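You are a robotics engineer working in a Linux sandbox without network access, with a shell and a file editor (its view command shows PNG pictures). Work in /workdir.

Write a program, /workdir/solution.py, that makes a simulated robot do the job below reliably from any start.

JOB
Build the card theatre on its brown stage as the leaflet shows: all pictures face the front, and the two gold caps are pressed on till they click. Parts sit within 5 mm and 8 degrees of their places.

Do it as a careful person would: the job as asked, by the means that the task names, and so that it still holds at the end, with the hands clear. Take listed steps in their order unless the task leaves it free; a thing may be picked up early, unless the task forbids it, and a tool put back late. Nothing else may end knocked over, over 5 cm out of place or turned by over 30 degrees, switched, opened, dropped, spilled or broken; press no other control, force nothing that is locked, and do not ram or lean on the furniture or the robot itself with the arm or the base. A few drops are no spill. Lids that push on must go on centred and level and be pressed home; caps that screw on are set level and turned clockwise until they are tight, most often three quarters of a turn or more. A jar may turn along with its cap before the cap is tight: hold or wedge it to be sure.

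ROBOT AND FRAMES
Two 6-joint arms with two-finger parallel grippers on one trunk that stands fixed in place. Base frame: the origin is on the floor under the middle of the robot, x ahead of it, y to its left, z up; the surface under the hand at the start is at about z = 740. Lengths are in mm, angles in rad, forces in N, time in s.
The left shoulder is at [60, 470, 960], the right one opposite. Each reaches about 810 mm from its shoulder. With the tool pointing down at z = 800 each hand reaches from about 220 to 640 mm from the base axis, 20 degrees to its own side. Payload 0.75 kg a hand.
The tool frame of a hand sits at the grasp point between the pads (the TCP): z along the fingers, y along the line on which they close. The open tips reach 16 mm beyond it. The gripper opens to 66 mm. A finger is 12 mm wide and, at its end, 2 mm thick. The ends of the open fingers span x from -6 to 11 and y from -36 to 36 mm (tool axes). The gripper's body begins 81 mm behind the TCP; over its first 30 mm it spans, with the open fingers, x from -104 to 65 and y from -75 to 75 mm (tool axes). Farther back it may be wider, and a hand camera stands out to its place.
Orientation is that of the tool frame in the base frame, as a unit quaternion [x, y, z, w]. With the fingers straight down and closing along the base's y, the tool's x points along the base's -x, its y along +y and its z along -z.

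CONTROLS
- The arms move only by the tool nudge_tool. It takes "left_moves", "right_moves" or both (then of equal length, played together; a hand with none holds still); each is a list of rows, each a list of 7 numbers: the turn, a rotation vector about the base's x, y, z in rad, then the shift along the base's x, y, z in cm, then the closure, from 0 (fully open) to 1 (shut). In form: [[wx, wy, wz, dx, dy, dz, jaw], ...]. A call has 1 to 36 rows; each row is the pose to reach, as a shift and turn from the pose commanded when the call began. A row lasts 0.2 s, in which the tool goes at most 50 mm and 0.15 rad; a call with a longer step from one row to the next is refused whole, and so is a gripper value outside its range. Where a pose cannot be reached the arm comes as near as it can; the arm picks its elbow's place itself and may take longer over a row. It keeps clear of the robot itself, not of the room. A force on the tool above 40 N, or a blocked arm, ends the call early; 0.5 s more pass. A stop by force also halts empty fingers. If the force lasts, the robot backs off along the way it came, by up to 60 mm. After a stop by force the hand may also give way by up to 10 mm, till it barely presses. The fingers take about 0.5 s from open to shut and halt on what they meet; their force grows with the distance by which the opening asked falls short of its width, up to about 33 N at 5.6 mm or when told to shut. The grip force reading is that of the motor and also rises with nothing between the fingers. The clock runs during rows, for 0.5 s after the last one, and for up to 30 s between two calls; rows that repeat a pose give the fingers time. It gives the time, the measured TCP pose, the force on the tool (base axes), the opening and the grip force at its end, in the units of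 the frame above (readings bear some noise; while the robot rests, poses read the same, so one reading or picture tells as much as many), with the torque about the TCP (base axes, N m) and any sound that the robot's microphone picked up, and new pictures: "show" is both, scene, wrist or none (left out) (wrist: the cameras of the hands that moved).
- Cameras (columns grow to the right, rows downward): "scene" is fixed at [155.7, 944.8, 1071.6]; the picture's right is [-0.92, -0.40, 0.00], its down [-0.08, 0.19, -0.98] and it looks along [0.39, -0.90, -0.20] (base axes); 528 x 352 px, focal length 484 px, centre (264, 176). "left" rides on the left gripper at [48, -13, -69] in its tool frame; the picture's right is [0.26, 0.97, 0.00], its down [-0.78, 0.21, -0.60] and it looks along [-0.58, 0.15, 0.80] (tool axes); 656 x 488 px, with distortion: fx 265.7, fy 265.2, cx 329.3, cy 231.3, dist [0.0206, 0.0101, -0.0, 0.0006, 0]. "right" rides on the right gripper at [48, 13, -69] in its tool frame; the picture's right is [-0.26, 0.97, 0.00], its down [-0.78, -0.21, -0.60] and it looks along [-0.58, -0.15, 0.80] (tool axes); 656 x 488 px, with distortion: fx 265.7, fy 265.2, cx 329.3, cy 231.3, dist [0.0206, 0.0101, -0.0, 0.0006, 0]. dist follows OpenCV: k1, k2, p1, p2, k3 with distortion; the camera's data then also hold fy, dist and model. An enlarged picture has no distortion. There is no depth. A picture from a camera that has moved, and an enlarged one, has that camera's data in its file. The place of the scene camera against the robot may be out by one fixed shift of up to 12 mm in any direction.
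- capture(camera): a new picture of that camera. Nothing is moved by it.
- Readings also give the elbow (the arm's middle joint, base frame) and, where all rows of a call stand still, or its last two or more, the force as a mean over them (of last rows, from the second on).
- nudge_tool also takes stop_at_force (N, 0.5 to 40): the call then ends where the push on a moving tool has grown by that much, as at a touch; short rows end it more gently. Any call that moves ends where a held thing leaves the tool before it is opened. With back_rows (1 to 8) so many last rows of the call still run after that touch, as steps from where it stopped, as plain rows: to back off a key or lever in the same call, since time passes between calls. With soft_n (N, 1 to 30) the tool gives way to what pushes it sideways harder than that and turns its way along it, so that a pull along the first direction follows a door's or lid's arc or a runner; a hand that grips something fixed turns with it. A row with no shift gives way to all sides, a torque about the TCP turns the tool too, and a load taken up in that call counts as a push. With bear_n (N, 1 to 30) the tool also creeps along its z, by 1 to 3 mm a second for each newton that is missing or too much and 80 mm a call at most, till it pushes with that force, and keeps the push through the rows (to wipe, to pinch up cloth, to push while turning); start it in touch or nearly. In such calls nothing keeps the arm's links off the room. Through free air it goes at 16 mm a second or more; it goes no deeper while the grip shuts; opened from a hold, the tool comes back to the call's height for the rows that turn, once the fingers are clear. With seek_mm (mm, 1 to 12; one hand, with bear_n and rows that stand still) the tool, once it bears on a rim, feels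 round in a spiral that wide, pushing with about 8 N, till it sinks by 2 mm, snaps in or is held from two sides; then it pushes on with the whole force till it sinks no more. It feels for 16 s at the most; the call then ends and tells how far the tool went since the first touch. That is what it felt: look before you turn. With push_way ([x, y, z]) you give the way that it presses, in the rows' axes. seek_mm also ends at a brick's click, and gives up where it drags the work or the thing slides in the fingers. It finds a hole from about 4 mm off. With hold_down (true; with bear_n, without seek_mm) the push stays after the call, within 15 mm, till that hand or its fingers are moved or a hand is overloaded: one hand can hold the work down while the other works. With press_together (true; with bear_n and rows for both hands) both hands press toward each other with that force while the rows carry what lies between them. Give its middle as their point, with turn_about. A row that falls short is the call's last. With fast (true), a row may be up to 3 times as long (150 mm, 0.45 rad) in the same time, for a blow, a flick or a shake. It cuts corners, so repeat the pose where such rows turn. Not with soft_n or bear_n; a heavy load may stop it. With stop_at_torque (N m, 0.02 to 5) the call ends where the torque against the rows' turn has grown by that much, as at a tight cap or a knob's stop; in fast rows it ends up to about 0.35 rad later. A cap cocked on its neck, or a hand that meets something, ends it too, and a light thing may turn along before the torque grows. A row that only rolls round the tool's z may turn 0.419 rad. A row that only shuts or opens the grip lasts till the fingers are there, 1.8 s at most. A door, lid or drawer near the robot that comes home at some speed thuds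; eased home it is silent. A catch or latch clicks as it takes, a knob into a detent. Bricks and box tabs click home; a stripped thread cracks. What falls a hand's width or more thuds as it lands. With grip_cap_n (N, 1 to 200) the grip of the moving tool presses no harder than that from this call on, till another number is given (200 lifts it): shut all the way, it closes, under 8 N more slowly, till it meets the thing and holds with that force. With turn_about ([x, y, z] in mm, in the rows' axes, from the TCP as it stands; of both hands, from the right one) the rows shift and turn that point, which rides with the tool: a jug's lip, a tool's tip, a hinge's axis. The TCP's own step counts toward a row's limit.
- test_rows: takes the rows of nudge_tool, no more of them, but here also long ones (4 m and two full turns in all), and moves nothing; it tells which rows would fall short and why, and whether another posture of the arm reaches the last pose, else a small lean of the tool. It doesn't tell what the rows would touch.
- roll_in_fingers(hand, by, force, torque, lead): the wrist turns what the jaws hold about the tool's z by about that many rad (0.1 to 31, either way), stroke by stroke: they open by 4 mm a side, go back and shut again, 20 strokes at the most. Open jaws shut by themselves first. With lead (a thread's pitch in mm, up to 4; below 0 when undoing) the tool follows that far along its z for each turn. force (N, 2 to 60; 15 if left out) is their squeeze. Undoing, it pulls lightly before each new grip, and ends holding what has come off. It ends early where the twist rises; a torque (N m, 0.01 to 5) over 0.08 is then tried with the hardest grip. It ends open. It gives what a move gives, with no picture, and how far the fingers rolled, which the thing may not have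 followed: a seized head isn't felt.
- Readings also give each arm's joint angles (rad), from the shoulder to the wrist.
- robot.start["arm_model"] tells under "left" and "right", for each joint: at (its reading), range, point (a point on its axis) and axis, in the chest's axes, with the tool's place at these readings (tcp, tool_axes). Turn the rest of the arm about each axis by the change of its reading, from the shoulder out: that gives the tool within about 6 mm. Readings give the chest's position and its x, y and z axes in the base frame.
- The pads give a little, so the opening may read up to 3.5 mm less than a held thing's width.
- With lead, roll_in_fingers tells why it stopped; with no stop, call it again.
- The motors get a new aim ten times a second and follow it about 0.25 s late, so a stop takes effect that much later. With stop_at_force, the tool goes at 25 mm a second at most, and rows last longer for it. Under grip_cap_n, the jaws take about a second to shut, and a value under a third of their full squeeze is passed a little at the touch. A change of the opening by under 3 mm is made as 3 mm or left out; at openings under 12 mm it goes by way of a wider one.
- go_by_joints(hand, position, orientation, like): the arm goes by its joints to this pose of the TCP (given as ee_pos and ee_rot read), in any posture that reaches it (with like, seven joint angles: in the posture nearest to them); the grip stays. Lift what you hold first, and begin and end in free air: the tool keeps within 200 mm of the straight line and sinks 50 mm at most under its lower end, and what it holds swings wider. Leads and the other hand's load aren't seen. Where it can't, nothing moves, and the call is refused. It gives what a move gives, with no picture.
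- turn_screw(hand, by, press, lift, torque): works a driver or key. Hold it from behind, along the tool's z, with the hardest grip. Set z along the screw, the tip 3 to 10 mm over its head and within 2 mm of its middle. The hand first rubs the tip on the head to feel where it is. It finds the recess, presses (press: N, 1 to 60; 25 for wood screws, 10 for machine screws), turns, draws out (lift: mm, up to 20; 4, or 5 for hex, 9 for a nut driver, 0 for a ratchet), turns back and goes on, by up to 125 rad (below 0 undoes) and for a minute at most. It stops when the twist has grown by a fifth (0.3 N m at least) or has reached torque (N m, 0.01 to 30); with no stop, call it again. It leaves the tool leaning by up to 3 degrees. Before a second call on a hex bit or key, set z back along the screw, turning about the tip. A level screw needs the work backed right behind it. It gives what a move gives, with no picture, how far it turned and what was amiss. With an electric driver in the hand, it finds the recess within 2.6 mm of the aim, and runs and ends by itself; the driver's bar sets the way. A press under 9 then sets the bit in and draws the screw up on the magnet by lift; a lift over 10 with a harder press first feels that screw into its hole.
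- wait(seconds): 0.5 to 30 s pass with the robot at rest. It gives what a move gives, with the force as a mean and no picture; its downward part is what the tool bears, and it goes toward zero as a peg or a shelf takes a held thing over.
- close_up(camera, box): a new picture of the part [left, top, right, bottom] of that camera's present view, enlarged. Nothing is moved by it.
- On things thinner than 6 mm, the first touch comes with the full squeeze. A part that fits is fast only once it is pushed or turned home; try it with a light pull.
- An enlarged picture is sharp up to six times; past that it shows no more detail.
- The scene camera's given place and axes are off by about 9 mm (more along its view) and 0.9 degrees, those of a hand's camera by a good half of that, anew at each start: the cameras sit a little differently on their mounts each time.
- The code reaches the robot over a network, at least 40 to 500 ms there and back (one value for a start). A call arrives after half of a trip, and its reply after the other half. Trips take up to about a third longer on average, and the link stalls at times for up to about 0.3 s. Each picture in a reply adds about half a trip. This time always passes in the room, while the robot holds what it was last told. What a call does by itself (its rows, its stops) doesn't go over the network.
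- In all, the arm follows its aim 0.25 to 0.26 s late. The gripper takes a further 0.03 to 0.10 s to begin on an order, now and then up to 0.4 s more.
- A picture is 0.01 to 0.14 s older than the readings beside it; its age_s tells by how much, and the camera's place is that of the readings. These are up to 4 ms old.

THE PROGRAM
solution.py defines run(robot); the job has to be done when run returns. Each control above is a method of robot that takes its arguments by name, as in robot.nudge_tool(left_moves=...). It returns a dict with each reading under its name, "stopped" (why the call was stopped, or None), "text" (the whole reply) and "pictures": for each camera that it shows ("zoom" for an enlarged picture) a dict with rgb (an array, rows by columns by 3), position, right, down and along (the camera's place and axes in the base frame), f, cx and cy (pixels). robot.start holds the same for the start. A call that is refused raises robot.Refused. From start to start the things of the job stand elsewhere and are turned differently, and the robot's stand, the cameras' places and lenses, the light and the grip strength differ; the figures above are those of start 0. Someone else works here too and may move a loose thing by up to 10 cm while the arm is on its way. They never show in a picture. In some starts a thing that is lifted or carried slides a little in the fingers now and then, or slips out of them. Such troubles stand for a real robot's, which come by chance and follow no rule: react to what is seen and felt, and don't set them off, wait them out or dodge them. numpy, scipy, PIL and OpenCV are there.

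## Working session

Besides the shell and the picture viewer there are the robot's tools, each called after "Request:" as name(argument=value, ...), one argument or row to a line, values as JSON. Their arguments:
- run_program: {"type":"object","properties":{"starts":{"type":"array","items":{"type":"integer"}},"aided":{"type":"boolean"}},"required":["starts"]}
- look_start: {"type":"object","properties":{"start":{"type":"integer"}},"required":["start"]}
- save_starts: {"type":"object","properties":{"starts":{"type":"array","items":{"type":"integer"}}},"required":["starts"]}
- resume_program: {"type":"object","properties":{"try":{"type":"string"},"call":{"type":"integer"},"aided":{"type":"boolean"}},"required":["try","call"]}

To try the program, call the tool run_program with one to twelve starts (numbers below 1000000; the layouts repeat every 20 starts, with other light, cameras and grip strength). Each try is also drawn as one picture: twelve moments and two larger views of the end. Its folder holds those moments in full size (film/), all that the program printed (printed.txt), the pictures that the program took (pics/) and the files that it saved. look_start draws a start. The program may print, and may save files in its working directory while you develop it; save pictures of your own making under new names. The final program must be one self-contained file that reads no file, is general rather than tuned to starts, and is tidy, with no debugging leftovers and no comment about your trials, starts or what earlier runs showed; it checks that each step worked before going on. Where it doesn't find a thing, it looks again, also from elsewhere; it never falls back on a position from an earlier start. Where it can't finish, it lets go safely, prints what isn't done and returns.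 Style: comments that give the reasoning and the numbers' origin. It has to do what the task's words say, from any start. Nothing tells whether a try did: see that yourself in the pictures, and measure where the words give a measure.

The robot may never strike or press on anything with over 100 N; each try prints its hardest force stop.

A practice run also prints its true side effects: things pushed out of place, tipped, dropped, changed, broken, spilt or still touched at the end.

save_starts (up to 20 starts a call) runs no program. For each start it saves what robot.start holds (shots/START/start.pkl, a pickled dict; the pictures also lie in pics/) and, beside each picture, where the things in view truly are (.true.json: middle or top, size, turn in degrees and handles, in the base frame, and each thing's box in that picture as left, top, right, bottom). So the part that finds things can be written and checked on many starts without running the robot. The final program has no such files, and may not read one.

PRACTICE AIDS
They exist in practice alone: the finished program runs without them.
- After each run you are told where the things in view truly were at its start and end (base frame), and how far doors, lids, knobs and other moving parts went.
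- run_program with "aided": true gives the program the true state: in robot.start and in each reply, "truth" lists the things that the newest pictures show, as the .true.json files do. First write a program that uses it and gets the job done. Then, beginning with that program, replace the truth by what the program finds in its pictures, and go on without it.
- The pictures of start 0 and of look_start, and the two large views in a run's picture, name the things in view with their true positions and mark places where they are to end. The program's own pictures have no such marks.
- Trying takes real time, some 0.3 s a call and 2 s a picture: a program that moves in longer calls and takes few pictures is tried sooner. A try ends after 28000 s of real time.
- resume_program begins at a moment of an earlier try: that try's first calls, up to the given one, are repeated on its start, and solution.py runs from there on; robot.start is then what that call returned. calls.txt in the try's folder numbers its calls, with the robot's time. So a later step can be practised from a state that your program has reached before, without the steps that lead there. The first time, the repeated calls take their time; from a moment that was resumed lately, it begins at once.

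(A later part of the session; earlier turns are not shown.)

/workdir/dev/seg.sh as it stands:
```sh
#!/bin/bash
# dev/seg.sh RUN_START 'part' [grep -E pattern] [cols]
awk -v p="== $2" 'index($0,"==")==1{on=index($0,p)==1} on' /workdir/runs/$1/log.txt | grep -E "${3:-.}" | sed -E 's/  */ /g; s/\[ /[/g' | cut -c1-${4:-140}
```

Request:
run_program(
  starts=[3021,3026,3028,3030,3033,3035,3038,3039,3022,3023,3024,3032],
)

```text
start 3021: the program ran to its end; ended at 999 s after 718 calls; force stops 0; side effects: none; picture: runs/068_start3021/film.png
truly, at the start (base frame, mm): blue waves card middle [340.0, 202.0, 775.0], turned -90.0 degrees; teal waves card middle [340.0, -327.0, 779.0], turned -90.0 degrees; duck figure middle [340.0, 90.0, 790.0], turned -90.0 degrees; frog figure middle [340.0, -407.0, 787.0], turned -90.0 degrees; boat figure middle [340.0, -467.0, 797.0], turned -90.0 degrees; reeds card middle [395.0, 97.0, 800.0], turned -90.0 degrees; reeds card middle [395.0, -327.0, 800.0], turned -90.0 degrees; blossom tree middle [393.0, 197.0, 808.0], turned -90.0 degrees; autumn tree middle [394.0, -427.0, 808.0], turned -90.0 degrees; backdrop middle [558.0, 157.0, 827.0], turned -90.0 degrees; curtain arch middle [563.0, -387.0, 827.0], turned -90.0 degrees; roof rail middle [450.0, 157.0, 773.0], turned -90.0 degrees; roof rail middle [450.0, -387.0, 773.0], turned -90.0 degrees; purple bunting card middle [505.0, 157.0, 779.0], turned -90.0 degrees; cream bunting card middle [505.0, -387.0, 779.0], turned -90.0 degrees; footlight cap middle [309.0, -85.0, 765.0], turned -170.0 degrees
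truly, at the end (base frame, mm): blue waves card middle [439.0, -114.0, 776.0], turned -90.0 degrees; teal waves card middle [502.0, -114.0, 780.0], turned -90.0 degrees; duck figure middle [460.0, -94.0, 791.0], turned -90.0 degrees; frog figure middle [460.0, -144.0, 788.0], turned -90.0 degrees; boat figure middle [523.0, -122.0, 798.0], turned -90.0 degrees; reeds card middle [481.0, -56.0, 801.0], turned -90.0 degrees; reeds card middle [481.0, -172.0, 801.0], turned -90.0 degrees; blossom tree middle [524.0, -64.0, 809.0], turned -90.0 degrees; autumn tree middle [525.0, -172.0, 809.0], turned -90.0 degrees; backdrop middle [544.0, -114.0, 828.0], turned -90.0 degrees; curtain arch middle [418.0, -114.0, 828.0], turned -90.0 degrees; roof rail middle [481.0, -36.0, 891.0], turned 0.0 degrees; roof rail middle [481.0, -192.0, 891.0], turned -180.0 degrees; purple bunting card middle [502.0, -113.0, 892.0], turned -90.0 degrees; cream bunting card middle [460.0, -113.0, 892.0], turned -90.0 degrees; footlight cap middle [391.0, -79.0, 776.0], turned -166.0 degrees
The theatre is built.

start 3026: the program ran to its end; ended at 1092 s after 705 calls; force stops 0; side effects: none; picture: runs/068_start3026/film.png
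truly, at the start (base frame, mm): blue waves card middle [390.0, 302.0, 775.0], turned -90.0 degrees; teal waves card middle [390.0, -227.0, 779.0], turned -90.0 degrees; duck figure middle [390.0, 189.0, 790.0], turned -90.0 degrees; frog figure middle [390.0, -307.0, 787.0], turned -90.0 degrees; boat figure middle [390.0, -367.0, 797.0], turned -90.0 degrees; reeds card middle [445.0, 197.0, 800.0], turned -90.0 degrees; reeds card middle [445.0, -227.0, 800.0], turned -90.0 degrees; blossom tree middle [443.0, 297.0, 808.0], turned -90.0 degrees; autumn tree middle [443.0, -327.0, 808.0], turned -90.0 degrees; backdrop middle [608.0, 257.0, 827.0], turned -90.0 degrees; curtain arch middle [613.0, -287.0, 827.0], turned -90.0 degrees; roof rail middle [500.0, 257.0, 773.0], turned -90.0 degrees; roof rail middle [500.0, -287.0, 773.0], turned -90.0 degrees; purple bunting card middle [555.0, 257.0, 779.0], turned -90.0 degrees; cream bunting card middle [555.0, -287.0, 779.0], turned -90.0 degrees; footlight cap middle [375.0, 69.0, 765.0], turned -90.0 degrees
truly, at the end (base frame, mm): blue waves card middle [489.0, -15.0, 776.0], turned -90.0 degrees; teal waves card middle [551.0, -14.0, 780.0], turned -90.0 degrees; duck figure middle [509.0, 4.0, 791.0], turned -90.0 degrees; frog figure middle [510.0, -45.0, 788.0], turned -90.0 degrees; boat figure middle [573.0, -22.0, 798.0], turned -90.0 degrees; reeds card middle [530.0, 43.0, 801.0], turned -90.0 degrees; reeds card middle [531.0, -73.0, 801.0], turned -90.0 degrees; blossom tree middle [574.0, 35.0, 809.0], turned -90.0 degrees; autumn tree middle [575.0, -72.0, 809.0], turned -90.0 degrees; backdrop middle [594.0, -15.0, 828.0], turned -90.0 degrees; curtain arch middle [468.0, -16.0, 828.0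], turned -90.0 degrees; roof rail middle [530.0, 62.0, 891.0], turned 0.0 degrees; roof rail middle [531.0, -93.0, 891.0], turned -180.0 degrees; purple bunting card middle [552.0, -16.0, 892.0], turned -90.0 degrees; cream bunting card middle [510.0, -14.0, 892.0], turned -90.0 degrees; footlight cap middle [440.0, 20.0, 776.0], turned -90.0 degrees
The theatre is built.

start 3028: the program ran to its end; ended at 1001 s after 742 calls; force stops 0; side effects: none; picture: runs/068_start3028/film.png
truly, at the start (base frame, mm): blue waves card middle [390.0, 302.0, 775.0], turned -90.0 degrees; teal waves card middle [390.0, -227.0, 779.0], turned -90.0 degrees; duck figure middle [390.0, 189.0, 790.0], turned -90.0 degrees; frog figure middle [390.0, -307.0, 787.0], turned -90.0 degrees; boat figure middle [390.0, -367.0, 797.0], turned -90.0 degrees; reeds card middle [445.0, 197.0, 800.0], turned -90.0 degrees; reeds card middle [445.0, -227.0, 800.0], turned -90.0 degrees; blossom tree middle [443.0, 297.0, 808.0], turned -90.0 degrees; autumn tree middle [443.0, -327.0, 808.0], turned -90.0 degrees; backdrop middle [608.0, 257.0, 827.0], turned -90.0 degrees; curtain arch middle [613.0, -287.0, 827.0], turned -90.0 degrees; roof rail middle [500.0, 257.0, 773.0], turned -90.0 degrees; roof rail middle [500.0, -287.0, 773.0], turned -90.0 degrees; purple bunting card middle [555.0, 257.0, 779.0], turned -90.0 degrees; cream bunting card middle [555.0, -287.0, 779.0], turned -90.0 degrees; footlight cap middle [356.0, 78.0, 765.0], turned -117.0 degrees
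truly, at the end (base frame, mm): blue waves card middle [489.0, -16.0, 776.0], turned -90.0 degrees; teal waves card middle [552.0, -15.0, 780.0], turned -90.0 degrees; duck figure middle [510.0, 5.0, 791.0], turned -90.0 degrees; frog figure middle [510.0, -45.0, 788.0], turned -91.0 degrees; boat figure middle [573.0, -23.0, 798.0], turned -90.0 degrees; reeds card middle [531.0, 43.0, 801.0], turned -90.0 degrees; reeds card middle [531.0, -73.0, 801.0], turned -90.0 degrees; blossom tree middle [571.0, 35.0, 809.0], turned -90.0 degrees; autumn tree middle [575.0, -73.0, 809.0], turned -90.0 degrees; backdrop middle [594.0, -15.0, 828.0], turned -90.0 degrees; curtain arch middle [468.0, -15.0, 828.0], turned -90.0 degrees; roof rail middle [531.0, 63.0, 891.0], turned 0.0 degrees; roof rail middle [531.0, -93.0, 891.0], turned -180.0 degrees; purple bunting card middle [552.0, -17.0, 892.0], turned -90.0 degrees; cream bunting card middle [510.0, -14.0, 892.0], turned -90.0 degrees; footlight cap middle [441.0, 20.0, 776.0], turned -116.0 degrees
The theatre is built.

start 3030: the program ran to its end; ended at 1154 s after 724 calls; force stops 0; side effects: none; picture: runs/068_start3030/film.png
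truly, at the start (base frame, mm): blue waves card middle [390.0, 402.0, 775.0], turned -90.0 degrees; teal waves card middle [390.0, -127.0, 779.0], turned -90.0 degrees; duck figure middle [390.0, 289.0, 790.0], turned -90.0 degrees; frog figure middle [390.0, -207.0, 787.0], turned -90.0 degrees; boat figure middle [390.0, -267.0, 797.0], turned -90.0 degrees; reeds card middle [445.0, 297.0, 800.0], turned -90.0 degrees; reeds card middle [445.0, -127.0, 800.0], turned -90.0 degrees; blossom tree middle [443.0, 397.0, 808.0], turned -90.0 degrees; autumn tree middle [443.0, -227.0, 808.0], turned -90.0 degrees; backdrop middle [608.0, 357.0, 827.0], turned -90.0 degrees; curtain arch middle [613.0, -187.0, 827.0], turned -90.0 degrees; roof rail middle [500.0, 357.0, 773.0], turned -90.0 degrees; roof rail middle [500.0, -187.0, 773.0], turned -90.0 degrees; purple bunting card middle [555.0, 357.0, 779.0], turned -90.0 degrees; cream bunting card middle [555.0, -187.0, 779.0], turned -90.0 degrees; footlight cap middle [375.0, 169.0, 765.0], turned -90.0 degrees
truly, at the end (base frame, mm): blue waves card middle [489.0, 84.0, 776.0], turned -90.0 degrees; teal waves card middle [552.0, 84.0, 780.0], turned -90.0 degrees; duck figure middle [510.0, 103.0, 791.0], turned -90.0 degrees; frog figure middle [510.0, 55.0, 788.0], turned -90.0 degrees; boat figure middle [573.0, 76.0, 798.0], turned -90.0 degrees; reeds card middle [530.0, 142.0, 801.0], turned -90.0 degrees; reeds card middle [531.0, 26.0, 801.0], turned -89.0 degrees; blossom tree middle [574.0, 134.0, 809.0], turned -90.0 degrees; autumn tree middle [575.0, 27.0, 809.0], turned -90.0 degrees; backdrop middle [594.0, 85.0, 828.0], turned -90.0 degrees; curtain arch middle [468.0, 84.0, 828.0],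 turned -90.0 degrees; roof rail middle [530.0, 162.0, 891.0], turned 1.0 degrees; roof rail middle [531.0, 7.0, 891.0], turned -179.0 degrees; purple bunting card middle [552.0, 85.0, 892.0], turned -90.0 degrees; cream bunting card middle [510.0, 84.0, 892.0], turned -90.0 degrees; footlight cap middle [441.0, 119.0, 776.0], turned -90.0 degrees
Trying again: the cream bunting stands farther aside than it seemed
The theatre is built.

start 3033: the program ran to its end; ended at 1278 s after 746 calls; force stops 0; side effects: none; picture: runs/068_start3033/film.png
truly, at the start (base frame, mm): blue waves card middle [390.0, 302.0, 775.0], turned -90.0 degrees; teal waves card middle [390.0, -227.0, 779.0], turned -90.0 degrees; duck figure middle [390.0, 189.0, 790.0], turned -90.0 degrees; frog figure middle [390.0, -307.0, 787.0], turned -90.0 degrees; boat figure middle [390.0, -367.0, 797.0], turned -90.0 degrees; reeds card middle [445.0, 197.0, 800.0], turned -90.0 degrees; reeds card middle [445.0, -227.0, 800.0], turned -90.0 degrees; blossom tree middle [443.0, 297.0, 808.0], turned -90.0 degrees; autumn tree middle [443.0, -327.0, 808.0], turned -90.0 degrees; backdrop middle [608.0, 257.0, 827.0], turned -90.0 degrees; curtain arch middle [613.0, -287.0, 827.0], turned -90.0 degrees; roof rail middle [500.0, 257.0, 773.0], turned -90.0 degrees; roof rail middle [500.0, -287.0, 773.0], turned -90.0 degrees; purple bunting card middle [555.0, 257.0, 779.0], turned -90.0 degrees; cream bunting card middle [555.0, -287.0, 779.0], turned -90.0 degrees; footlight cap middle [375.0, 69.0, 765.0], turned -90.0 degrees
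truly, at the end (base frame, mm): blue waves card middle [489.0, -16.0, 776.0], turned -90.0 degrees; teal waves card middle [552.0, -15.0, 780.0], turned -90.0 degrees; duck figure middle [510.0, 4.0, 791.0], turned -90.0 degrees; frog figure middle [510.0, -45.0, 788.0], turned -90.0 degrees; boat figure middle [573.0, -23.0, 798.0], turned -90.0 degrees; reeds card middle [531.0, 42.0, 801.0], turned -90.0 degrees; reeds card middle [531.0, -73.0, 801.0], turned -90.0 degrees; blossom tree middle [573.0, 34.0, 809.0], turned -90.0 degrees; autumn tree middle [571.0, -73.0, 809.0], turned -90.0 degrees; backdrop middle [594.0, -16.0, 828.0], turned -90.0 degrees; curtain arch middle [468.0, -16.0, 828.0], turned -90.0 degrees; roof rail middle [531.0, 63.0, 891.0], turned 0.0 degrees; roof rail middle [531.0, -93.0, 891.0], turned -180.0 degrees; purple bunting card middle [552.0, -15.0, 892.0], turned -90.0 degrees; cream bunting card middle [510.0, -14.0, 892.0], turned -90.0 degrees; footlight cap middle [441.0, 20.0, 776.0], turned -90.0 degrees
The theatre is built.

start 3035: the program ran to its end; ended at 1266 s after 723 calls; force stops 0; side effects: none; picture: runs/068_start3035/film.png
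truly, at the start (base frame, mm): blue waves card middle [440.0, 352.0, 775.0], turned -90.0 degrees; teal waves card middle [440.0, -177.0, 779.0], turned -90.0 degrees; duck figure middle [440.0, 239.0, 790.0], turned -90.0 degrees; frog figure middle [440.0, -257.0, 787.0], turned -90.0 degrees; reeds card middle [495.0, 247.0, 800.0], turned -90.0 degrees; reeds card middle [495.0, -177.0, 800.0], turned -90.0 degrees; blossom tree middle [493.0, 347.0, 808.0], turned -90.0 degrees; autumn tree middle [493.0, -277.0, 808.0], turned -90.0 degrees; backdrop middle [658.0, 307.0, 827.0], turned -90.0 degrees; curtain arch middle [663.0, -237.0, 827.0], turned -90.0 degrees; roof rail middle [550.0, 307.0, 773.0], turned -90.0 degrees; roof rail middle [550.0, -237.0, 773.0], turned -90.0 degrees; purple bunting card middle [605.0, 307.0, 779.0], turned -90.0 degrees; cream bunting card middle [605.0, -237.0, 779.0], turned -90.0 degrees; footlight cap middle [425.0, 119.0, 765.0], turned -90.0 degrees; footlight cap middle [425.0, -49.0, 765.0], turned -90.0 degrees
truly, at the end (base frame, mm): blue waves card middle [539.0, 36.0, 776.0], turned -90.0 degrees; teal waves card middle [602.0, 35.0, 780.0], turned -90.0 degrees; duck figure middle [560.0, 56.0, 791.0], turned -90.0 degrees; frog figure middle [560.0, 6.0, 788.0], turned -91.0 degrees; boat figure middle [621.0, 28.0, 798.0], turned -90.0 degrees; reeds card middle [581.0, 94.0, 801.0], turned -90.0 degrees; reeds card middle [580.0, -22.0, 801.0], turned -90.0 degrees; blossom tree middle [622.0, 86.0, 809.0], turned -90.0 degrees; autumn tree middle [621.0, -23.0, 809.0], turned -90.0 degrees; backdrop middle [643.0, 36.0, 828.0], turned -90.0 degrees; curtain arch middle [518.0, 36.0, 828.0],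 turned -90.0 degrees; roof rail middle [581.0, 114.0, 891.0], turned 0.0 degrees; roof rail middle [580.0, -42.0, 891.0], turned -180.0 degrees; purple bunting card middle [602.0, 35.0, 892.0], turned -90.0 degrees; cream bunting card middle [559.0, 36.0, 892.0], turned -90.0 degrees; footlight cap middle [491.0, 1.0, 776.0], turned -91.0 degrees
The theatre is built.

start 3038: the program ran to its end; ended at 1279 s after 799 calls; force stops 0; side effects: none; picture: runs/068_start3038/film.png
truly, at the start (base frame, mm): blue waves card middle [340.0, 352.0, 775.0], turned -90.0 degrees; teal waves card middle [340.0, -177.0, 779.0], turned -90.0 degrees; duck figure middle [340.0, 239.0, 790.0], turned -90.0 degrees; frog figure middle [340.0, -257.0, 787.0], turned -90.0 degrees; boat figure middle [340.0, -317.0, 797.0], turned -90.0 degrees; reeds card middle [395.0, 247.0, 800.0], turned -90.0 degrees; reeds card middle [395.0, -177.0, 800.0], turned -90.0 degrees; blossom tree middle [393.0, 347.0, 808.0], turned -90.0 degrees; autumn tree middle [393.0, -277.0, 808.0], turned -90.0 degrees; backdrop middle [558.0, 307.0, 827.0], turned -90.0 degrees; curtain arch middle [563.0, -237.0, 827.0], turned -90.0 degrees; roof rail middle [450.0, 307.0, 773.0], turned -90.0 degrees; roof rail middle [450.0, -237.0, 773.0], turned -90.0 degrees; purple bunting card middle [505.0, 307.0, 779.0], turned -90.0 degrees; cream bunting card middle [505.0, -237.0, 779.0], turned -90.0 degrees; footlight cap middle [325.0, 119.0, 765.0], turned -90.0 degrees
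truly, at the end (base frame, mm): blue waves card middle [439.0, 35.0, 776.0], turned -90.0 degrees; teal waves card middle [502.0, 35.0, 780.0], turned -90.0 degrees; frog figure middle [460.0, 6.0, 788.0], turned -91.0 degrees; boat figure middle [523.0, 28.0, 798.0], turned -90.0 degrees; reeds card middle [479.0, 94.0, 801.0], turned -90.0 degrees; reeds card middle [481.0, -22.0, 801.0], turned -90.0 degrees; blossom tree middle [525.0, 86.0, 809.0], turned -90.0 degrees; autumn tree middle [523.0, -22.0, 809.0], turned -90.0 degrees; backdrop middle [544.0, 35.0, 828.0], turned -90.0 degrees; curtain arch middle [418.0, 36.0, 828.0], turned -90.0 degrees; roof rail middle [481.0, 113.0, 891.0], turned 0.0 degrees; roof rail middle [481.0, -42.0, 891.0], turned 179.0 degrees; purple bunting card middle [502.0, 33.0, 892.0], turned -90.0 degrees; cream bunting card middle [460.0, 37.0, 892.0], turned -90.0 degrees; footlight cap middle [391.0, 71.0, 776.0], turned -90.0 degrees; footlight cap middle [391.0, 1.0, 776.0], turned -90.0 degrees
Trying again: the right rail has shifted in the fingers
Trying again: something is in the left hand's way
Trying again: the cream bunting stands farther aside than it seemed
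Trying again: the cream bunting stands farther aside than it seemed
Trying again: the cream bunting stands farther aside than it seemed
The theatre is built.

start 3039: the program ran to its end; ended at 1177 s after 728 calls; force stops 0; side effects: none; picture: runs/068_start3039/film.png
truly, at the start (base frame, mm): blue waves card middle [290.0, 202.0, 775.0], turned -90.0 degrees; teal waves card middle [290.0, -327.0, 779.0], turned -90.0 degrees; duck figure middle [290.0, 89.0, 790.0], turned -90.0 degrees; frog figure middle [290.0, -407.0, 787.0], turned -90.0 degrees; boat figure middle [290.0, -467.0, 797.0], turned -90.0 degrees; reeds card middle [345.0, 97.0, 800.0], turned -90.0 degrees; reeds card middle [345.0, -327.0, 800.0], turned -90.0 degrees; blossom tree middle [343.0, 197.0, 808.0], turned -90.0 degrees; autumn tree middle [343.0, -427.0, 808.0], turned -90.0 degrees; backdrop middle [508.0, 157.0, 827.0], turned -90.0 degrees; curtain arch middle [513.0, -387.0, 827.0], turned -90.0 degrees; roof rail middle [400.0, 157.0, 773.0], turned -90.0 degrees; roof rail middle [400.0, -387.0, 773.0], turned -90.0 degrees; purple bunting card middle [455.0, 157.0, 779.0], turned -90.0 degrees; cream bunting card middle [455.0, -387.0, 779.0], turned -90.0 degrees; footlight cap middle [275.0, -31.0, 765.0], turned -90.0 degrees
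truly, at the end (base frame, mm): blue waves card middle [389.0, -115.0, 776.0], turned -90.0 degrees; teal waves card middle [452.0, -114.0, 780.0], turned -90.0 degrees; duck figure middle [409.0, -95.0, 791.0], turned -90.0 degrees; frog figure middle [410.0, -144.0, 788.0], turned -90.0 degrees; boat figure middle [473.0, -122.0, 798.0], turned -90.0 degrees; reeds card middle [431.0, -172.0, 801.0], turned -90.0 degrees; blossom tree middle [471.0, -65.0, 809.0], turned -90.0 degrees; autumn tree middle [471.0, -172.0, 809.0], turned -90.0 degrees; backdrop middle [493.0, -114.0, 828.0], turned -90.0 degrees; curtain arch middle [367.0, -114.0, 828.0], turned -90.0 degrees; roof rail middle [430.0, -36.0, 891.0], turned 0.0 degrees; roof rail middle [430.0, -192.0, 891.0], turned -180.0 degrees; purple bunting card middle [451.0, -114.0, 892.0], turned -90.0 degrees; cream bunting card middle [409.0, -113.0, 892.0], turned -90.0 degrees; footlight cap middle [341.0, -79.0, 776.0], turned -89.0 degrees; footlight cap middle [341.0, -149.0, 776.0], turned -114.0 degrees
The theatre is built.

start 3022: the program ran to its end; ended at 488 s after 394 calls; force stops 0; side effects: none; picture: runs/068_start3022/film.png
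truly, at the start (base frame, mm): blue waves card middle [490.0, 252.0, 775.0], turned -90.0 degrees; teal waves card middle [490.0, -277.0, 779.0], turned -90.0 degrees; duck figure middle [490.0, 140.0, 790.0], turned -90.0 degrees; frog figure middle [490.0, -357.0, 787.0], turned -90.0 degrees; boat figure middle [490.0, -417.0, 797.0], turned -90.0 degrees; reeds card middle [545.0, 147.0, 800.0], turned -90.0 degrees; reeds card middle [545.0, -277.0, 800.0], turned -90.0 degrees; blossom tree middle [543.0, 247.0, 808.0], turned -90.0 degrees; autumn tree middle [544.0, -377.0, 808.0], turned -90.0 degrees; backdrop middle [708.0, 207.0, 827.0], turned -90.0 degrees; curtain arch middle [713.0, -337.0, 827.0], turned -90.0 degrees; roof rail middle [600.0, 207.0, 773.0], turned -90.0 degrees; roof rail middle [600.0, -337.0, 773.0], turned -90.0 degrees; purple bunting card middle [655.0, 207.0, 779.0], turned -90.0 degrees; cream bunting card middle [655.0, -337.0, 779.0], turned -90.0 degrees; footlight cap middle [460.0, 27.0, 765.0], turned 95.0 degrees
truly, at the end (base frame, mm): blue waves card middle [589.0, -64.0, 776.0], turned -90.0 degrees; teal waves card middle [652.0, -64.0, 780.0], turned -90.0 degrees; frog figure middle [490.0, -357.0, 787.0], turned -90.0 degrees; boat figure middle [490.0, -417.0, 797.0], turned -90.0 degrees; reeds card middle [545.0, 147.0, 800.0], turned -90.0 degrees; reeds card middle [545.0, -277.0, 800.0], turned -90.0 degrees; blossom tree middle [543.0, 247.0, 808.0], turned -90.0 degrees; autumn tree middle [544.0, -377.0, 808.0], turned -90.0 degrees; backdrop middle [708.0, 207.0, 827.0], turned -90.0 degrees; curtain arch middle [713.0, -337.0, 827.0], turned -90.0 degrees; roof rail middle [600.0, 207.0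, 773.0], turned -90.0 degrees; roof rail middle [600.0, -337.0, 773.0], turned -90.0 degrees; purple bunting card middle [655.0, 207.0, 779.0], turned -90.0 degrees; cream bunting card middle [655.0, -337.0, 779.0], turned -90.0 degrees; footlight cap middle [541.0, -29.0, 776.0], turned 97.0 degrees; footlight cap middle [541.0, -99.0, 776.0], turned 71.0 degrees
Trying again: the teal waves isn't in its place
Trying again: something is in the right hand's way
Trying again: the teal waves is no longer where it was
Trying again: the teal waves isn't to be seen
Trying again: the teal waves isn't to be seen
Stopped, because the teal waves isn't to be seen. Not done: teal waves, boat, frog, duck, left reeds, right reeds, autumn tree, blossom tree, backdrop, arch, right rail, left rail, purple bunting, cream bunting.

start 3023: the program ran to its end; ended at 977 s after 733 calls; force stops 0; side effects: none; picture: runs/068_start3023/film.png
truly, at the start (base frame, mm): blue waves card middle [490.0, 352.0, 775.0], turned -90.0 degrees; teal waves card middle [490.0, -177.0, 779.0], turned -90.0 degrees; duck figure middle [490.0, 239.0, 790.0], turned -90.0 degrees; frog figure middle [490.0, -257.0, 787.0], turned -90.0 degrees; reeds card middle [545.0, 247.0, 800.0], turned -90.0 degrees; reeds card middle [545.0, -177.0, 800.0], turned -90.0 degrees; blossom tree middle [543.0, 347.0, 808.0], turned -90.0 degrees; autumn tree middle [543.0, -277.0, 808.0], turned -90.0 degrees; backdrop middle [708.0, 307.0, 827.0], turned -90.0 degrees; curtain arch middle [713.0, -237.0, 827.0], turned -90.0 degrees; roof rail middle [600.0, 307.0, 773.0], turned -90.0 degrees; roof rail middle [600.0, -237.0, 773.0], turned -90.0 degrees; purple bunting card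 middle [655.0, 307.0, 779.0], turned -90.0 degrees; cream bunting card middle [655.0, -237.0, 779.0], turned -90.0 degrees; footlight cap middle [475.0, 119.0, 765.0], turned -90.0 degrees; footlight cap middle [475.0, -49.0, 765.0], turned -90.0 degrees
truly, at the end (base frame, mm): blue waves card middle [589.0, 36.0, 776.0], turned -90.0 degrees; teal waves card middle [652.0, 35.0, 780.0], turned -90.0 degrees; duck figure middle [609.0, 55.0, 791.0], turned -90.0 degrees; frog figure middle [609.0, 5.0, 788.0], turned -90.0 degrees; boat figure middle [671.0, 28.0, 798.0], turned -90.0 degrees; reeds card middle [631.0, 94.0, 801.0], turned -90.0 degrees; reeds card middle [631.0, -23.0, 801.0], turned -90.0 degrees; blossom tree middle [672.0, 85.0, 809.0], turned -90.0 degrees; autumn tree middle [673.0, -23.0, 809.0], turned -90.0 degrees; backdrop middle [931.0, 320.0, 741.0], turned 2.0 degrees; curtain arch middle [713.0, -237.0, 827.0], turned -90.0 degrees; roof rail middle [600.0, 307.0, 773.0], turned -90.0 degrees; roof rail middle [600.0, -237.0, 773.0], turned -90.0 degrees; purple bunting card middle [655.0, 307.0, 779.0], turned -90.0 degrees; cream bunting card middle [655.0, -237.0, 779.0], turned -90.0 degrees; footlight cap middle [541.0, 71.0, 776.0], turned -90.0 degrees
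Trying again: the left arm was stopped
Trying again: the backdrop isn't to be seen
Trying again: the backdrop isn't to be seen
Trying again: the backdrop isn't to be seen
Trying again: the backdrop isn't to be seen
Stopped, because the backdrop isn't to be seen. Not done: backdrop, arch, right rail, left rail, purple bunting, cream bunting.

start 3024: the program ran to its end; ended at 1357 s after 778 calls; force stops 0; side effects: none; picture: runs/068_start3024/film.png
truly, at the start (base frame, mm): blue waves card middle [490.0, 352.0, 775.0], turned -90.0 degrees; teal waves card middle [490.0, -177.0, 779.0], turned -90.0 degrees; duck figure middle [490.0, 239.0, 790.0], turned -90.0 degrees; frog figure middle [490.0, -257.0, 787.0], turned -90.0 degrees; reeds card middle [545.0, 247.0, 800.0], turned -90.0 degrees; reeds card middle [545.0, -177.0, 800.0], turned -90.0 degrees; blossom tree middle [543.0, 347.0, 808.0], turned -90.0 degrees; autumn tree middle [543.0, -277.0, 808.0], turned -90.0 degrees; backdrop middle [708.0, 307.0, 827.0], turned -90.0 degrees; curtain arch middle [713.0, -237.0, 827.0], turned -90.0 degrees; roof rail middle [600.0, 307.0, 773.0], turned -90.0 degrees; roof rail middle [600.0, -237.0, 773.0], turned -90.0 degrees; purple bunting card middle [655.0, 307.0, 779.0], turned -90.0 degrees; cream bunting card middle [655.0, -237.0, 779.0], turned -90.0 degrees; footlight cap middle [476.0, 68.0, 765.0], turned 57.0 degrees; footlight cap middle [475.0, -49.0, 765.0], turned -90.0 degrees
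truly, at the end (base frame, mm): blue waves card middle [588.0, 35.0, 776.0], turned -90.0 degrees; teal waves card middle [651.0, 35.0, 780.0], turned -90.0 degrees; duck figure middle [609.0, 54.0, 791.0], turned -90.0 degrees; frog figure middle [610.0, 4.0, 788.0], turned -90.0 degrees; boat figure middle [673.0, 26.0, 798.0], turned -90.0 degrees; reeds card middle [630.0, 92.0, 801.0], turned -90.0 degrees; reeds card middle [630.0, -23.0, 801.0], turned -90.0 degrees; blossom tree middle [670.0, 85.0, 809.0], turned -90.0 degrees; autumn tree middle [670.0, -23.0, 809.0], turned -90.0 degrees; backdrop middle [693.0, 34.0, 828.0], turned -90.0 degrees; curtain arch middle [567.0, 34.0, 828.0], turned -90.0 degrees; roof rail middle [630.0, 112.0, 891.0], turned 0.0 degrees; roof rail middle [631.0, -44.0, 891.0], turned -180.0 degrees; purple bunting card middle [651.0, 34.0, 892.0], turned -90.0 degrees; cream bunting card middle [610.0, 34.0, 892.0], turned -90.0 degrees; footlight cap middle [540.0, 69.0, 776.0], turned 58.0 degrees
The theatre is built.

start 3032: the program ran to its end; ended at 1632 s after 1007 calls; force stops 0; side effects: none; picture: runs/068_start3032/film.png
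truly, at the start (base frame, mm): blue waves card middle [490.0, 352.0, 775.0], turned -90.0 degrees; teal waves card middle [490.0, -177.0, 779.0], turned -90.0 degrees; duck figure middle [490.0, 239.0, 790.0], turned -90.0 degrees; frog figure middle [490.0, -257.0, 787.0], turned -90.0 degrees; boat figure middle [490.0, -317.0, 797.0], turned -90.0 degrees; reeds card middle [545.0, 247.0, 800.0], turned -90.0 degrees; reeds card middle [545.0, -177.0, 800.0], turned -90.0 degrees; blossom tree middle [543.0, 347.0, 808.0], turned -90.0 degrees; autumn tree middle [543.0, -277.0, 808.0], turned -90.0 degrees; backdrop middle [708.0, 307.0, 827.0], turned -90.0 degrees; curtain arch middle [713.0, -237.0, 827.0], turned -90.0 degrees; roof rail middle [600.0, 307.0, 773.0], turned -90.0 degrees; roof rail middle [600.0, -237.0, 773.0], turned -90.0 degrees; purple bunting card middle [655.0, 307.0, 779.0], turned -90.0 degrees; cream bunting card middle [655.0, -237.0, 779.0], turned -90.0 degrees; footlight cap middle [460.0, 75.0, 765.0], turned -153.0 degrees
truly, at the end (base frame, mm): blue waves card middle [589.0, 35.0, 776.0], turned -90.0 degrees; teal waves card middle [652.0, 36.0, 780.0], turned -90.0 degrees; duck figure middle [610.0, 55.0, 791.0], turned -90.0 degrees; frog figure middle [610.0, 6.0, 788.0], turned -90.0 degrees; boat figure middle [673.0, 28.0, 798.0], turned -90.0 degrees; reeds card middle [629.0, 94.0, 801.0], turned -90.0 degrees; reeds card middle [631.0, -23.0, 801.0], turned -90.0 degrees; blossom tree middle [673.0, 85.0, 809.0], turned -90.0 degrees; autumn tree middle [673.0, -23.0, 809.0], turned -90.0 degrees; backdrop middle [691.0, 35.0, 828.0], turned -90.0 degrees; curtain arch middle [565.0, 35.0, 828.0], turned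 -90.0 degrees; roof rail middle [625.0, 113.0, 891.0], turned 0.0 degrees; roof rail middle [628.0, -56.0, 897.0], turned 178.0 degrees; purple bunting card middle [648.0, 36.0, 893.0], turned -89.0 degrees; cream bunting card middle [474.0, 18.0, 757.0], turned -89.0 degrees; footlight cap middle [541.0, 71.0, 776.0], turned -143.0 degrees
Trying again: the left cap is no longer where it was
Trying again: the right arm was stopped
Trying again: the purple bunting has shifted in the fingers
Trying again: the cream bunting has shifted in the fingers
Trying again: the cream bunting has shifted in the fingers
Trying again: the cream bunting has shifted in the fingers
Trying again: something is in the right hand's way
Trying again: something is in the right hand's way
Stopped, because something is in the right hand's way. Not done: cream bunting.
```

```bash
cd /workdir && dev/seg.sh 068_start3022 'teal' '==|held|SETB|\^|stand|BUILT|>|!!|jaw|FAIL|steer' 150 | head -60
```

```text
== teal waves r t32 (-14,24) a0 L23 c151 t200 real292
 stand teal waves #37 148 0.94 [-0.1 -0.2 -0.1 0. -0.4 0. ]
 jaw r 15.0 [-1.1 -0.6 -1.5 -0.3 0.2 0.2] c156 t212 gap 15.2 F [-0.9, 0.2, 0.1]
 steer r True 1 [0.3 -0.4 1.6 -0.1 0.1 0. ] s443 c158 t216 gap 15.2 F [0.2, 1.0, -3.8]
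 steer r True 1 [-0.5 -0.4 -0.5 -0. 0. 0.2] s444 c160 t219 gap 15.2 F [-6.0, -0.8, 2.1]
 jaw r 0 [0.6 0.2 -0.1 0. -0.1 0.1] c161 t220 gap 2.0 F [-7.5, -1.9, 2.3]
 ^ [0.3 -13.8 38.9] g2.0 s442 [-2 0 -4]
 jaw l 66.0 [1.5 -1. 1.6 -0.1 -0.3 -0.1] c167 t239 gap 66.0 F [-9.0, 5.6, 2.0]
 held #38 172 0.98 chg [0.2 0. 0.1 -0.1 -0.3 -0.1] off [-0.2 -1. 22.5 -0.1 -1. 22. ] rot [0.3 -22.8 -0. ] c171 t241 gap 2.0 F [-2.4, -0.9, 2.1]
 steer r True 0 [-0.1 0.2 17.3 0.1 0.2 17.4] [0.1 0.2 1.4 -0.1 0. 0.2] s589 c172 t242 gap 2.0 F [-15.6, -8.3, 1.2]
 held #39 168 0.97 chg [-0.2 0.3 0.4 -0. 0.1 0.2] off [-0.3 0.1 5.4 -0.2 0.1 5.5] rot [-0. -22.9 0.1] c176 t245 gap 2.0 F [-2.7, -2.1, 2.3]
 steer r True 4 [-2.6 0.7 2.8 -2.2 0.7 3.2] [-0.5 1.5 0. -0.3 -0.4 0.3] s588 c180 t250 gap 2.0 F [-14.7, -8.1, 2.3]
 > lower [-2.2 0.6 0.3] g2.0 [-14 -7 7] 
 > creep [0. 0.4 -3.2] g2.0 [-15 -7 3] 
 held #40 105 0.98 chg [0.8 -0.3 -0.2 0.3 0.2 -0.1] off [0.6 -0.5 -3.1 0.4 -0.5 -3.3] rot [0.1 -23.8 -0.2] c185 t254 gap 2.0 F [-15.5, -7.5, 2.5]
 > relax [1.1 1.2 -2. ] g2.0 [-1 0 3] 
 > open_t [-7.9 -11.9 20.6] g31.0 [4 1 0] 
 jaw r 31 [0.8 0.6 0.5 0.2 -0.3 -0.1] c187 t256 gap 31.0 F [3.8, 1.2, -0.3]
 BUILT teal waves #41 72 0.42 [-0.2 -0.7 12.8 0.7 -22.6 -0.2] c189
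 > go_str [-8. -12.5 27.5] g31.0 [5 3 -4] 
 BUILT teal waves #42 91 0.40 [-0.2 0.4 12.7 -0. 5.5 0. ] c192
 jaw l 66.0 [0.6 0.2 0.3 0.2 -0.3 -0. ] c195 t269 gap 66.0 F [-5.7, 7.4, 2.9]
 BUILT teal waves #43 162 0.96 [-0.8 2.3 11. 1.1 -24. 0.3] c199
 jaw l 66.0 [-0.4 -0.9 0.3 -0.3 0.2 0. ] c202 t275 gap 66.0 F [-11.4, 9.8, 2.1]
 BUILT teal waves #44 163 0.94 [-0.2 2.3 11.5 1. -25.5 0.2] c206
SETBACK the teal waves isn't in its place c206 check < build < persist < run < run < <module> < _run_code < _run_module_as_main
 jaw l 66.0 [0. 0. 0.1 -0. 0. 0. ] c209 t282 gap 66.0 F [-3.4, 4.3, -0.5]
 jaw r 31.0 [0.3 0.1 -0. 0. -0.1 0. ] c213 t285 gap 31.0 F [1.7, 1.3, 0.6]
== teal waves r t40 (-27,23) a0 L21 c214 t286 real403
 stand teal waves #45 164 0.94 [0.5 0.2 0. 0. -0.3 -0. ]
 jaw r 15.0 [-0.5 1. 0.2 0. 0.1 0.2] c219 t295 gap 15.2 F [-5.2, -1.8, 2.8]
 steer r True 0 [0.9 -0.9 1.3 0. -0.1 -0.1] s574 c220 t297 gap 15.2 F [-12.8, -6.1, 2.0]
SETBACK something is in the right hand's way c221 settle_at < reach_down < take < fetch < build < persist < run < run < <module> < _run_code
 jaw l 66.0 [0.1 -0.1 0.2 -0. -0. 0. ] c224 t302 gap 66.0 F [-6.4, 4.5, -1.1]
 jaw r 15.2 [0.3 0. 0.2 0. -0.1 -0.1] c228 t306 gap 15.2 F [4.5, 1.7, -1.4]
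== teal waves r t40 (-27,23) a0 L21 c229 t307 real428
 stand teal waves #46 69 0.41 [-0.1 -1.6 -6.2 -0.6 25.5 0.3]
SETBACK the teal waves is no longer where it was c234 take < fetch < build < persist < run < run < <module> < _run_code < _run_module_as_main
 jaw l 66.0 [0.1 -0.1 -0. -0. -0. -0. ] c237 t321 gap 66.0 F [0.7, -0.5, -0.9]
 jaw r 66.0 [0.1 -0. 0.1 0. -0. -0. ] c241 t325 gap 66.0 F [0.0, 0.4, -1.0]
SETBACK the teal waves isn't to be seen c284 find < build < persist < run < run < <module> < _run_code < _run_module_as_main
 jaw l 66.0 [-0.7 -0. -0.2 -0. 0.2 0. ] c287 t376 gap 66.0 F [-1.0, 0.4, -1.3]
 jaw r 66.0 [0.6 -0. 0.4 -0. -0.2 0. ] c291 t380 gap 66.0 F [-0.5, 0.8, -0.9]
SETBACK the teal waves isn't to be seen c334 find < build < persist < run < run < <module> < _run_code < _run_module_as_main
 jaw l 66.0 [-0.4 -0.1 -0. -0.1 0.1 0. ] c337 t427 gap 66.0 F [-0.9, -0.9, -1.1]
 jaw r 66.0 [0.1 0. 0.1 0. -0.1 0. ] c341 t431 gap 66.0 F [3.8, 0.4, 0.3]
SETBACK the teal waves isn't to be seen c384 find < build < persist < run < run < <module> < _run_code < _run_module_as_main
 jaw l 66.0 [-0.4 -0.1 -0.1 -0.1 0.1 0. ] c387 t478 gap 66.0 F [0.6, 0.0, -0.3]
 jaw r 66.0 [0.1 -0. 0.1 0. -0. -0. ] c391 t482 gap 66.0 F [-4.0, 0.4, -2.0]
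```

```bash
cd /workdir && dev/seg.sh 068_start3023 'backdrop' '==|held|SETB|\^|stand|BUILT|>|!!|jaw|FAIL|steer' 170 | head -24
```

```text
== backdrop l t56 (81,115) a23 L15 c458 t668 real879
 stand backdrop #86 315 0.84 [0.1 0.8 -0.5 -0.4 -2.4 -0. ]
 jaw l 33.0 [0.2 0.4 -0.5 -0. -0. 0.2] c463 t684 gap 33.1 F [2.8, 0.5, 2.5]
 steer l True 0 [0.4 -1.3 -0.3 0.3 0.1 -0.3] s570 c464 t686 gap 33.1 F [-2.0, 0.0, 2.2]
 steer l True 1 [-0.2 -0.1 -0.5 -0. 0. -0.1] s569 c466 t688 gap 33.1 F [14.1, 2.2, -3.0]
 jaw l 0 [-0.5 -0.1 0.4 -0.2 -0. -0.1] c467 t689 gap 7.9 F [12.4, 2.9, -0.6]
 ^ [-0.3 76.2 121.8] g7.4 s573 [-4 0 -6]
 ^ [1.2 75.3 124. ] g7.7 s573 [16 2 -4]
 ^ [2.3 78.2 127.2] g8.2 s573 [15 3 -4]
 ^ [3.1 79.8 133.4] g8.2 s574 [4 0 -4]
 ^ [3.2 80.7 134.3] g8.2 s574 [8 0 -5]
 !! c473 696.9 stopped in row 2 (left hand): the held thing left the tool; the commanded pose is now the measured one []
 ^ [7.1 90.3 149.1] g0.0 s574 [-4 -2 0]
SETBACK the left arm was stopped c473 move < draw_out < take < fetch < build < persist < run < run < <module> < _run_code < _run
 jaw l 15.0 [-0.2 -0.1 0.2 -0. 0. -0.1] c476 t700 gap 14.9 F [-9.3, -2.5, -1.1]
 jaw r 66.0 [0.6 0.7 1. 0.2 -0.3 0. ] c480 t703 gap 66.0 F [3.2, 3.3, -0.5]
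SETBACK the backdrop isn't to be seen c523 find < build < persist < run < run < <module> < _run_code < _run_module_as_main
 jaw l 15.0 [0.1 -0. 0.1 -0. -0. -0. ] c526 t755 gap 14.9 F [-2.6, 0.0, -0.8]
 jaw r 66.0 [0. 0. 0.1 0. -0. 0. ] c530 t758 gap 66.0 F [0.8, 0.1, -0.8]
SETBACK the backdrop isn't to be seen c573 find < build < persist < run < run < <module> < _run_code < _run_module_as_main
 jaw l 15.0 [0.1 -0.1 0.1 -0. -0. -0. ] c576 t806 gap 14.9 F [-2.5, 0.2, -1.5]
 jaw r 66.0 [0. 0. 0. 0. 0. 0.] c580 t810 gap 66.0 F [2.3, 2.2, 0.3]
SETBACK the backdrop isn't to be seen c623 find < build < persist < run < run < <module> < _run_code < _run_module_as_main
 jaw l 15.0 [0. -0. 0.2 -0. -0. 0. ] c626 t858 gap 14.9 F [-1.4, 1.1, -2.0]
```

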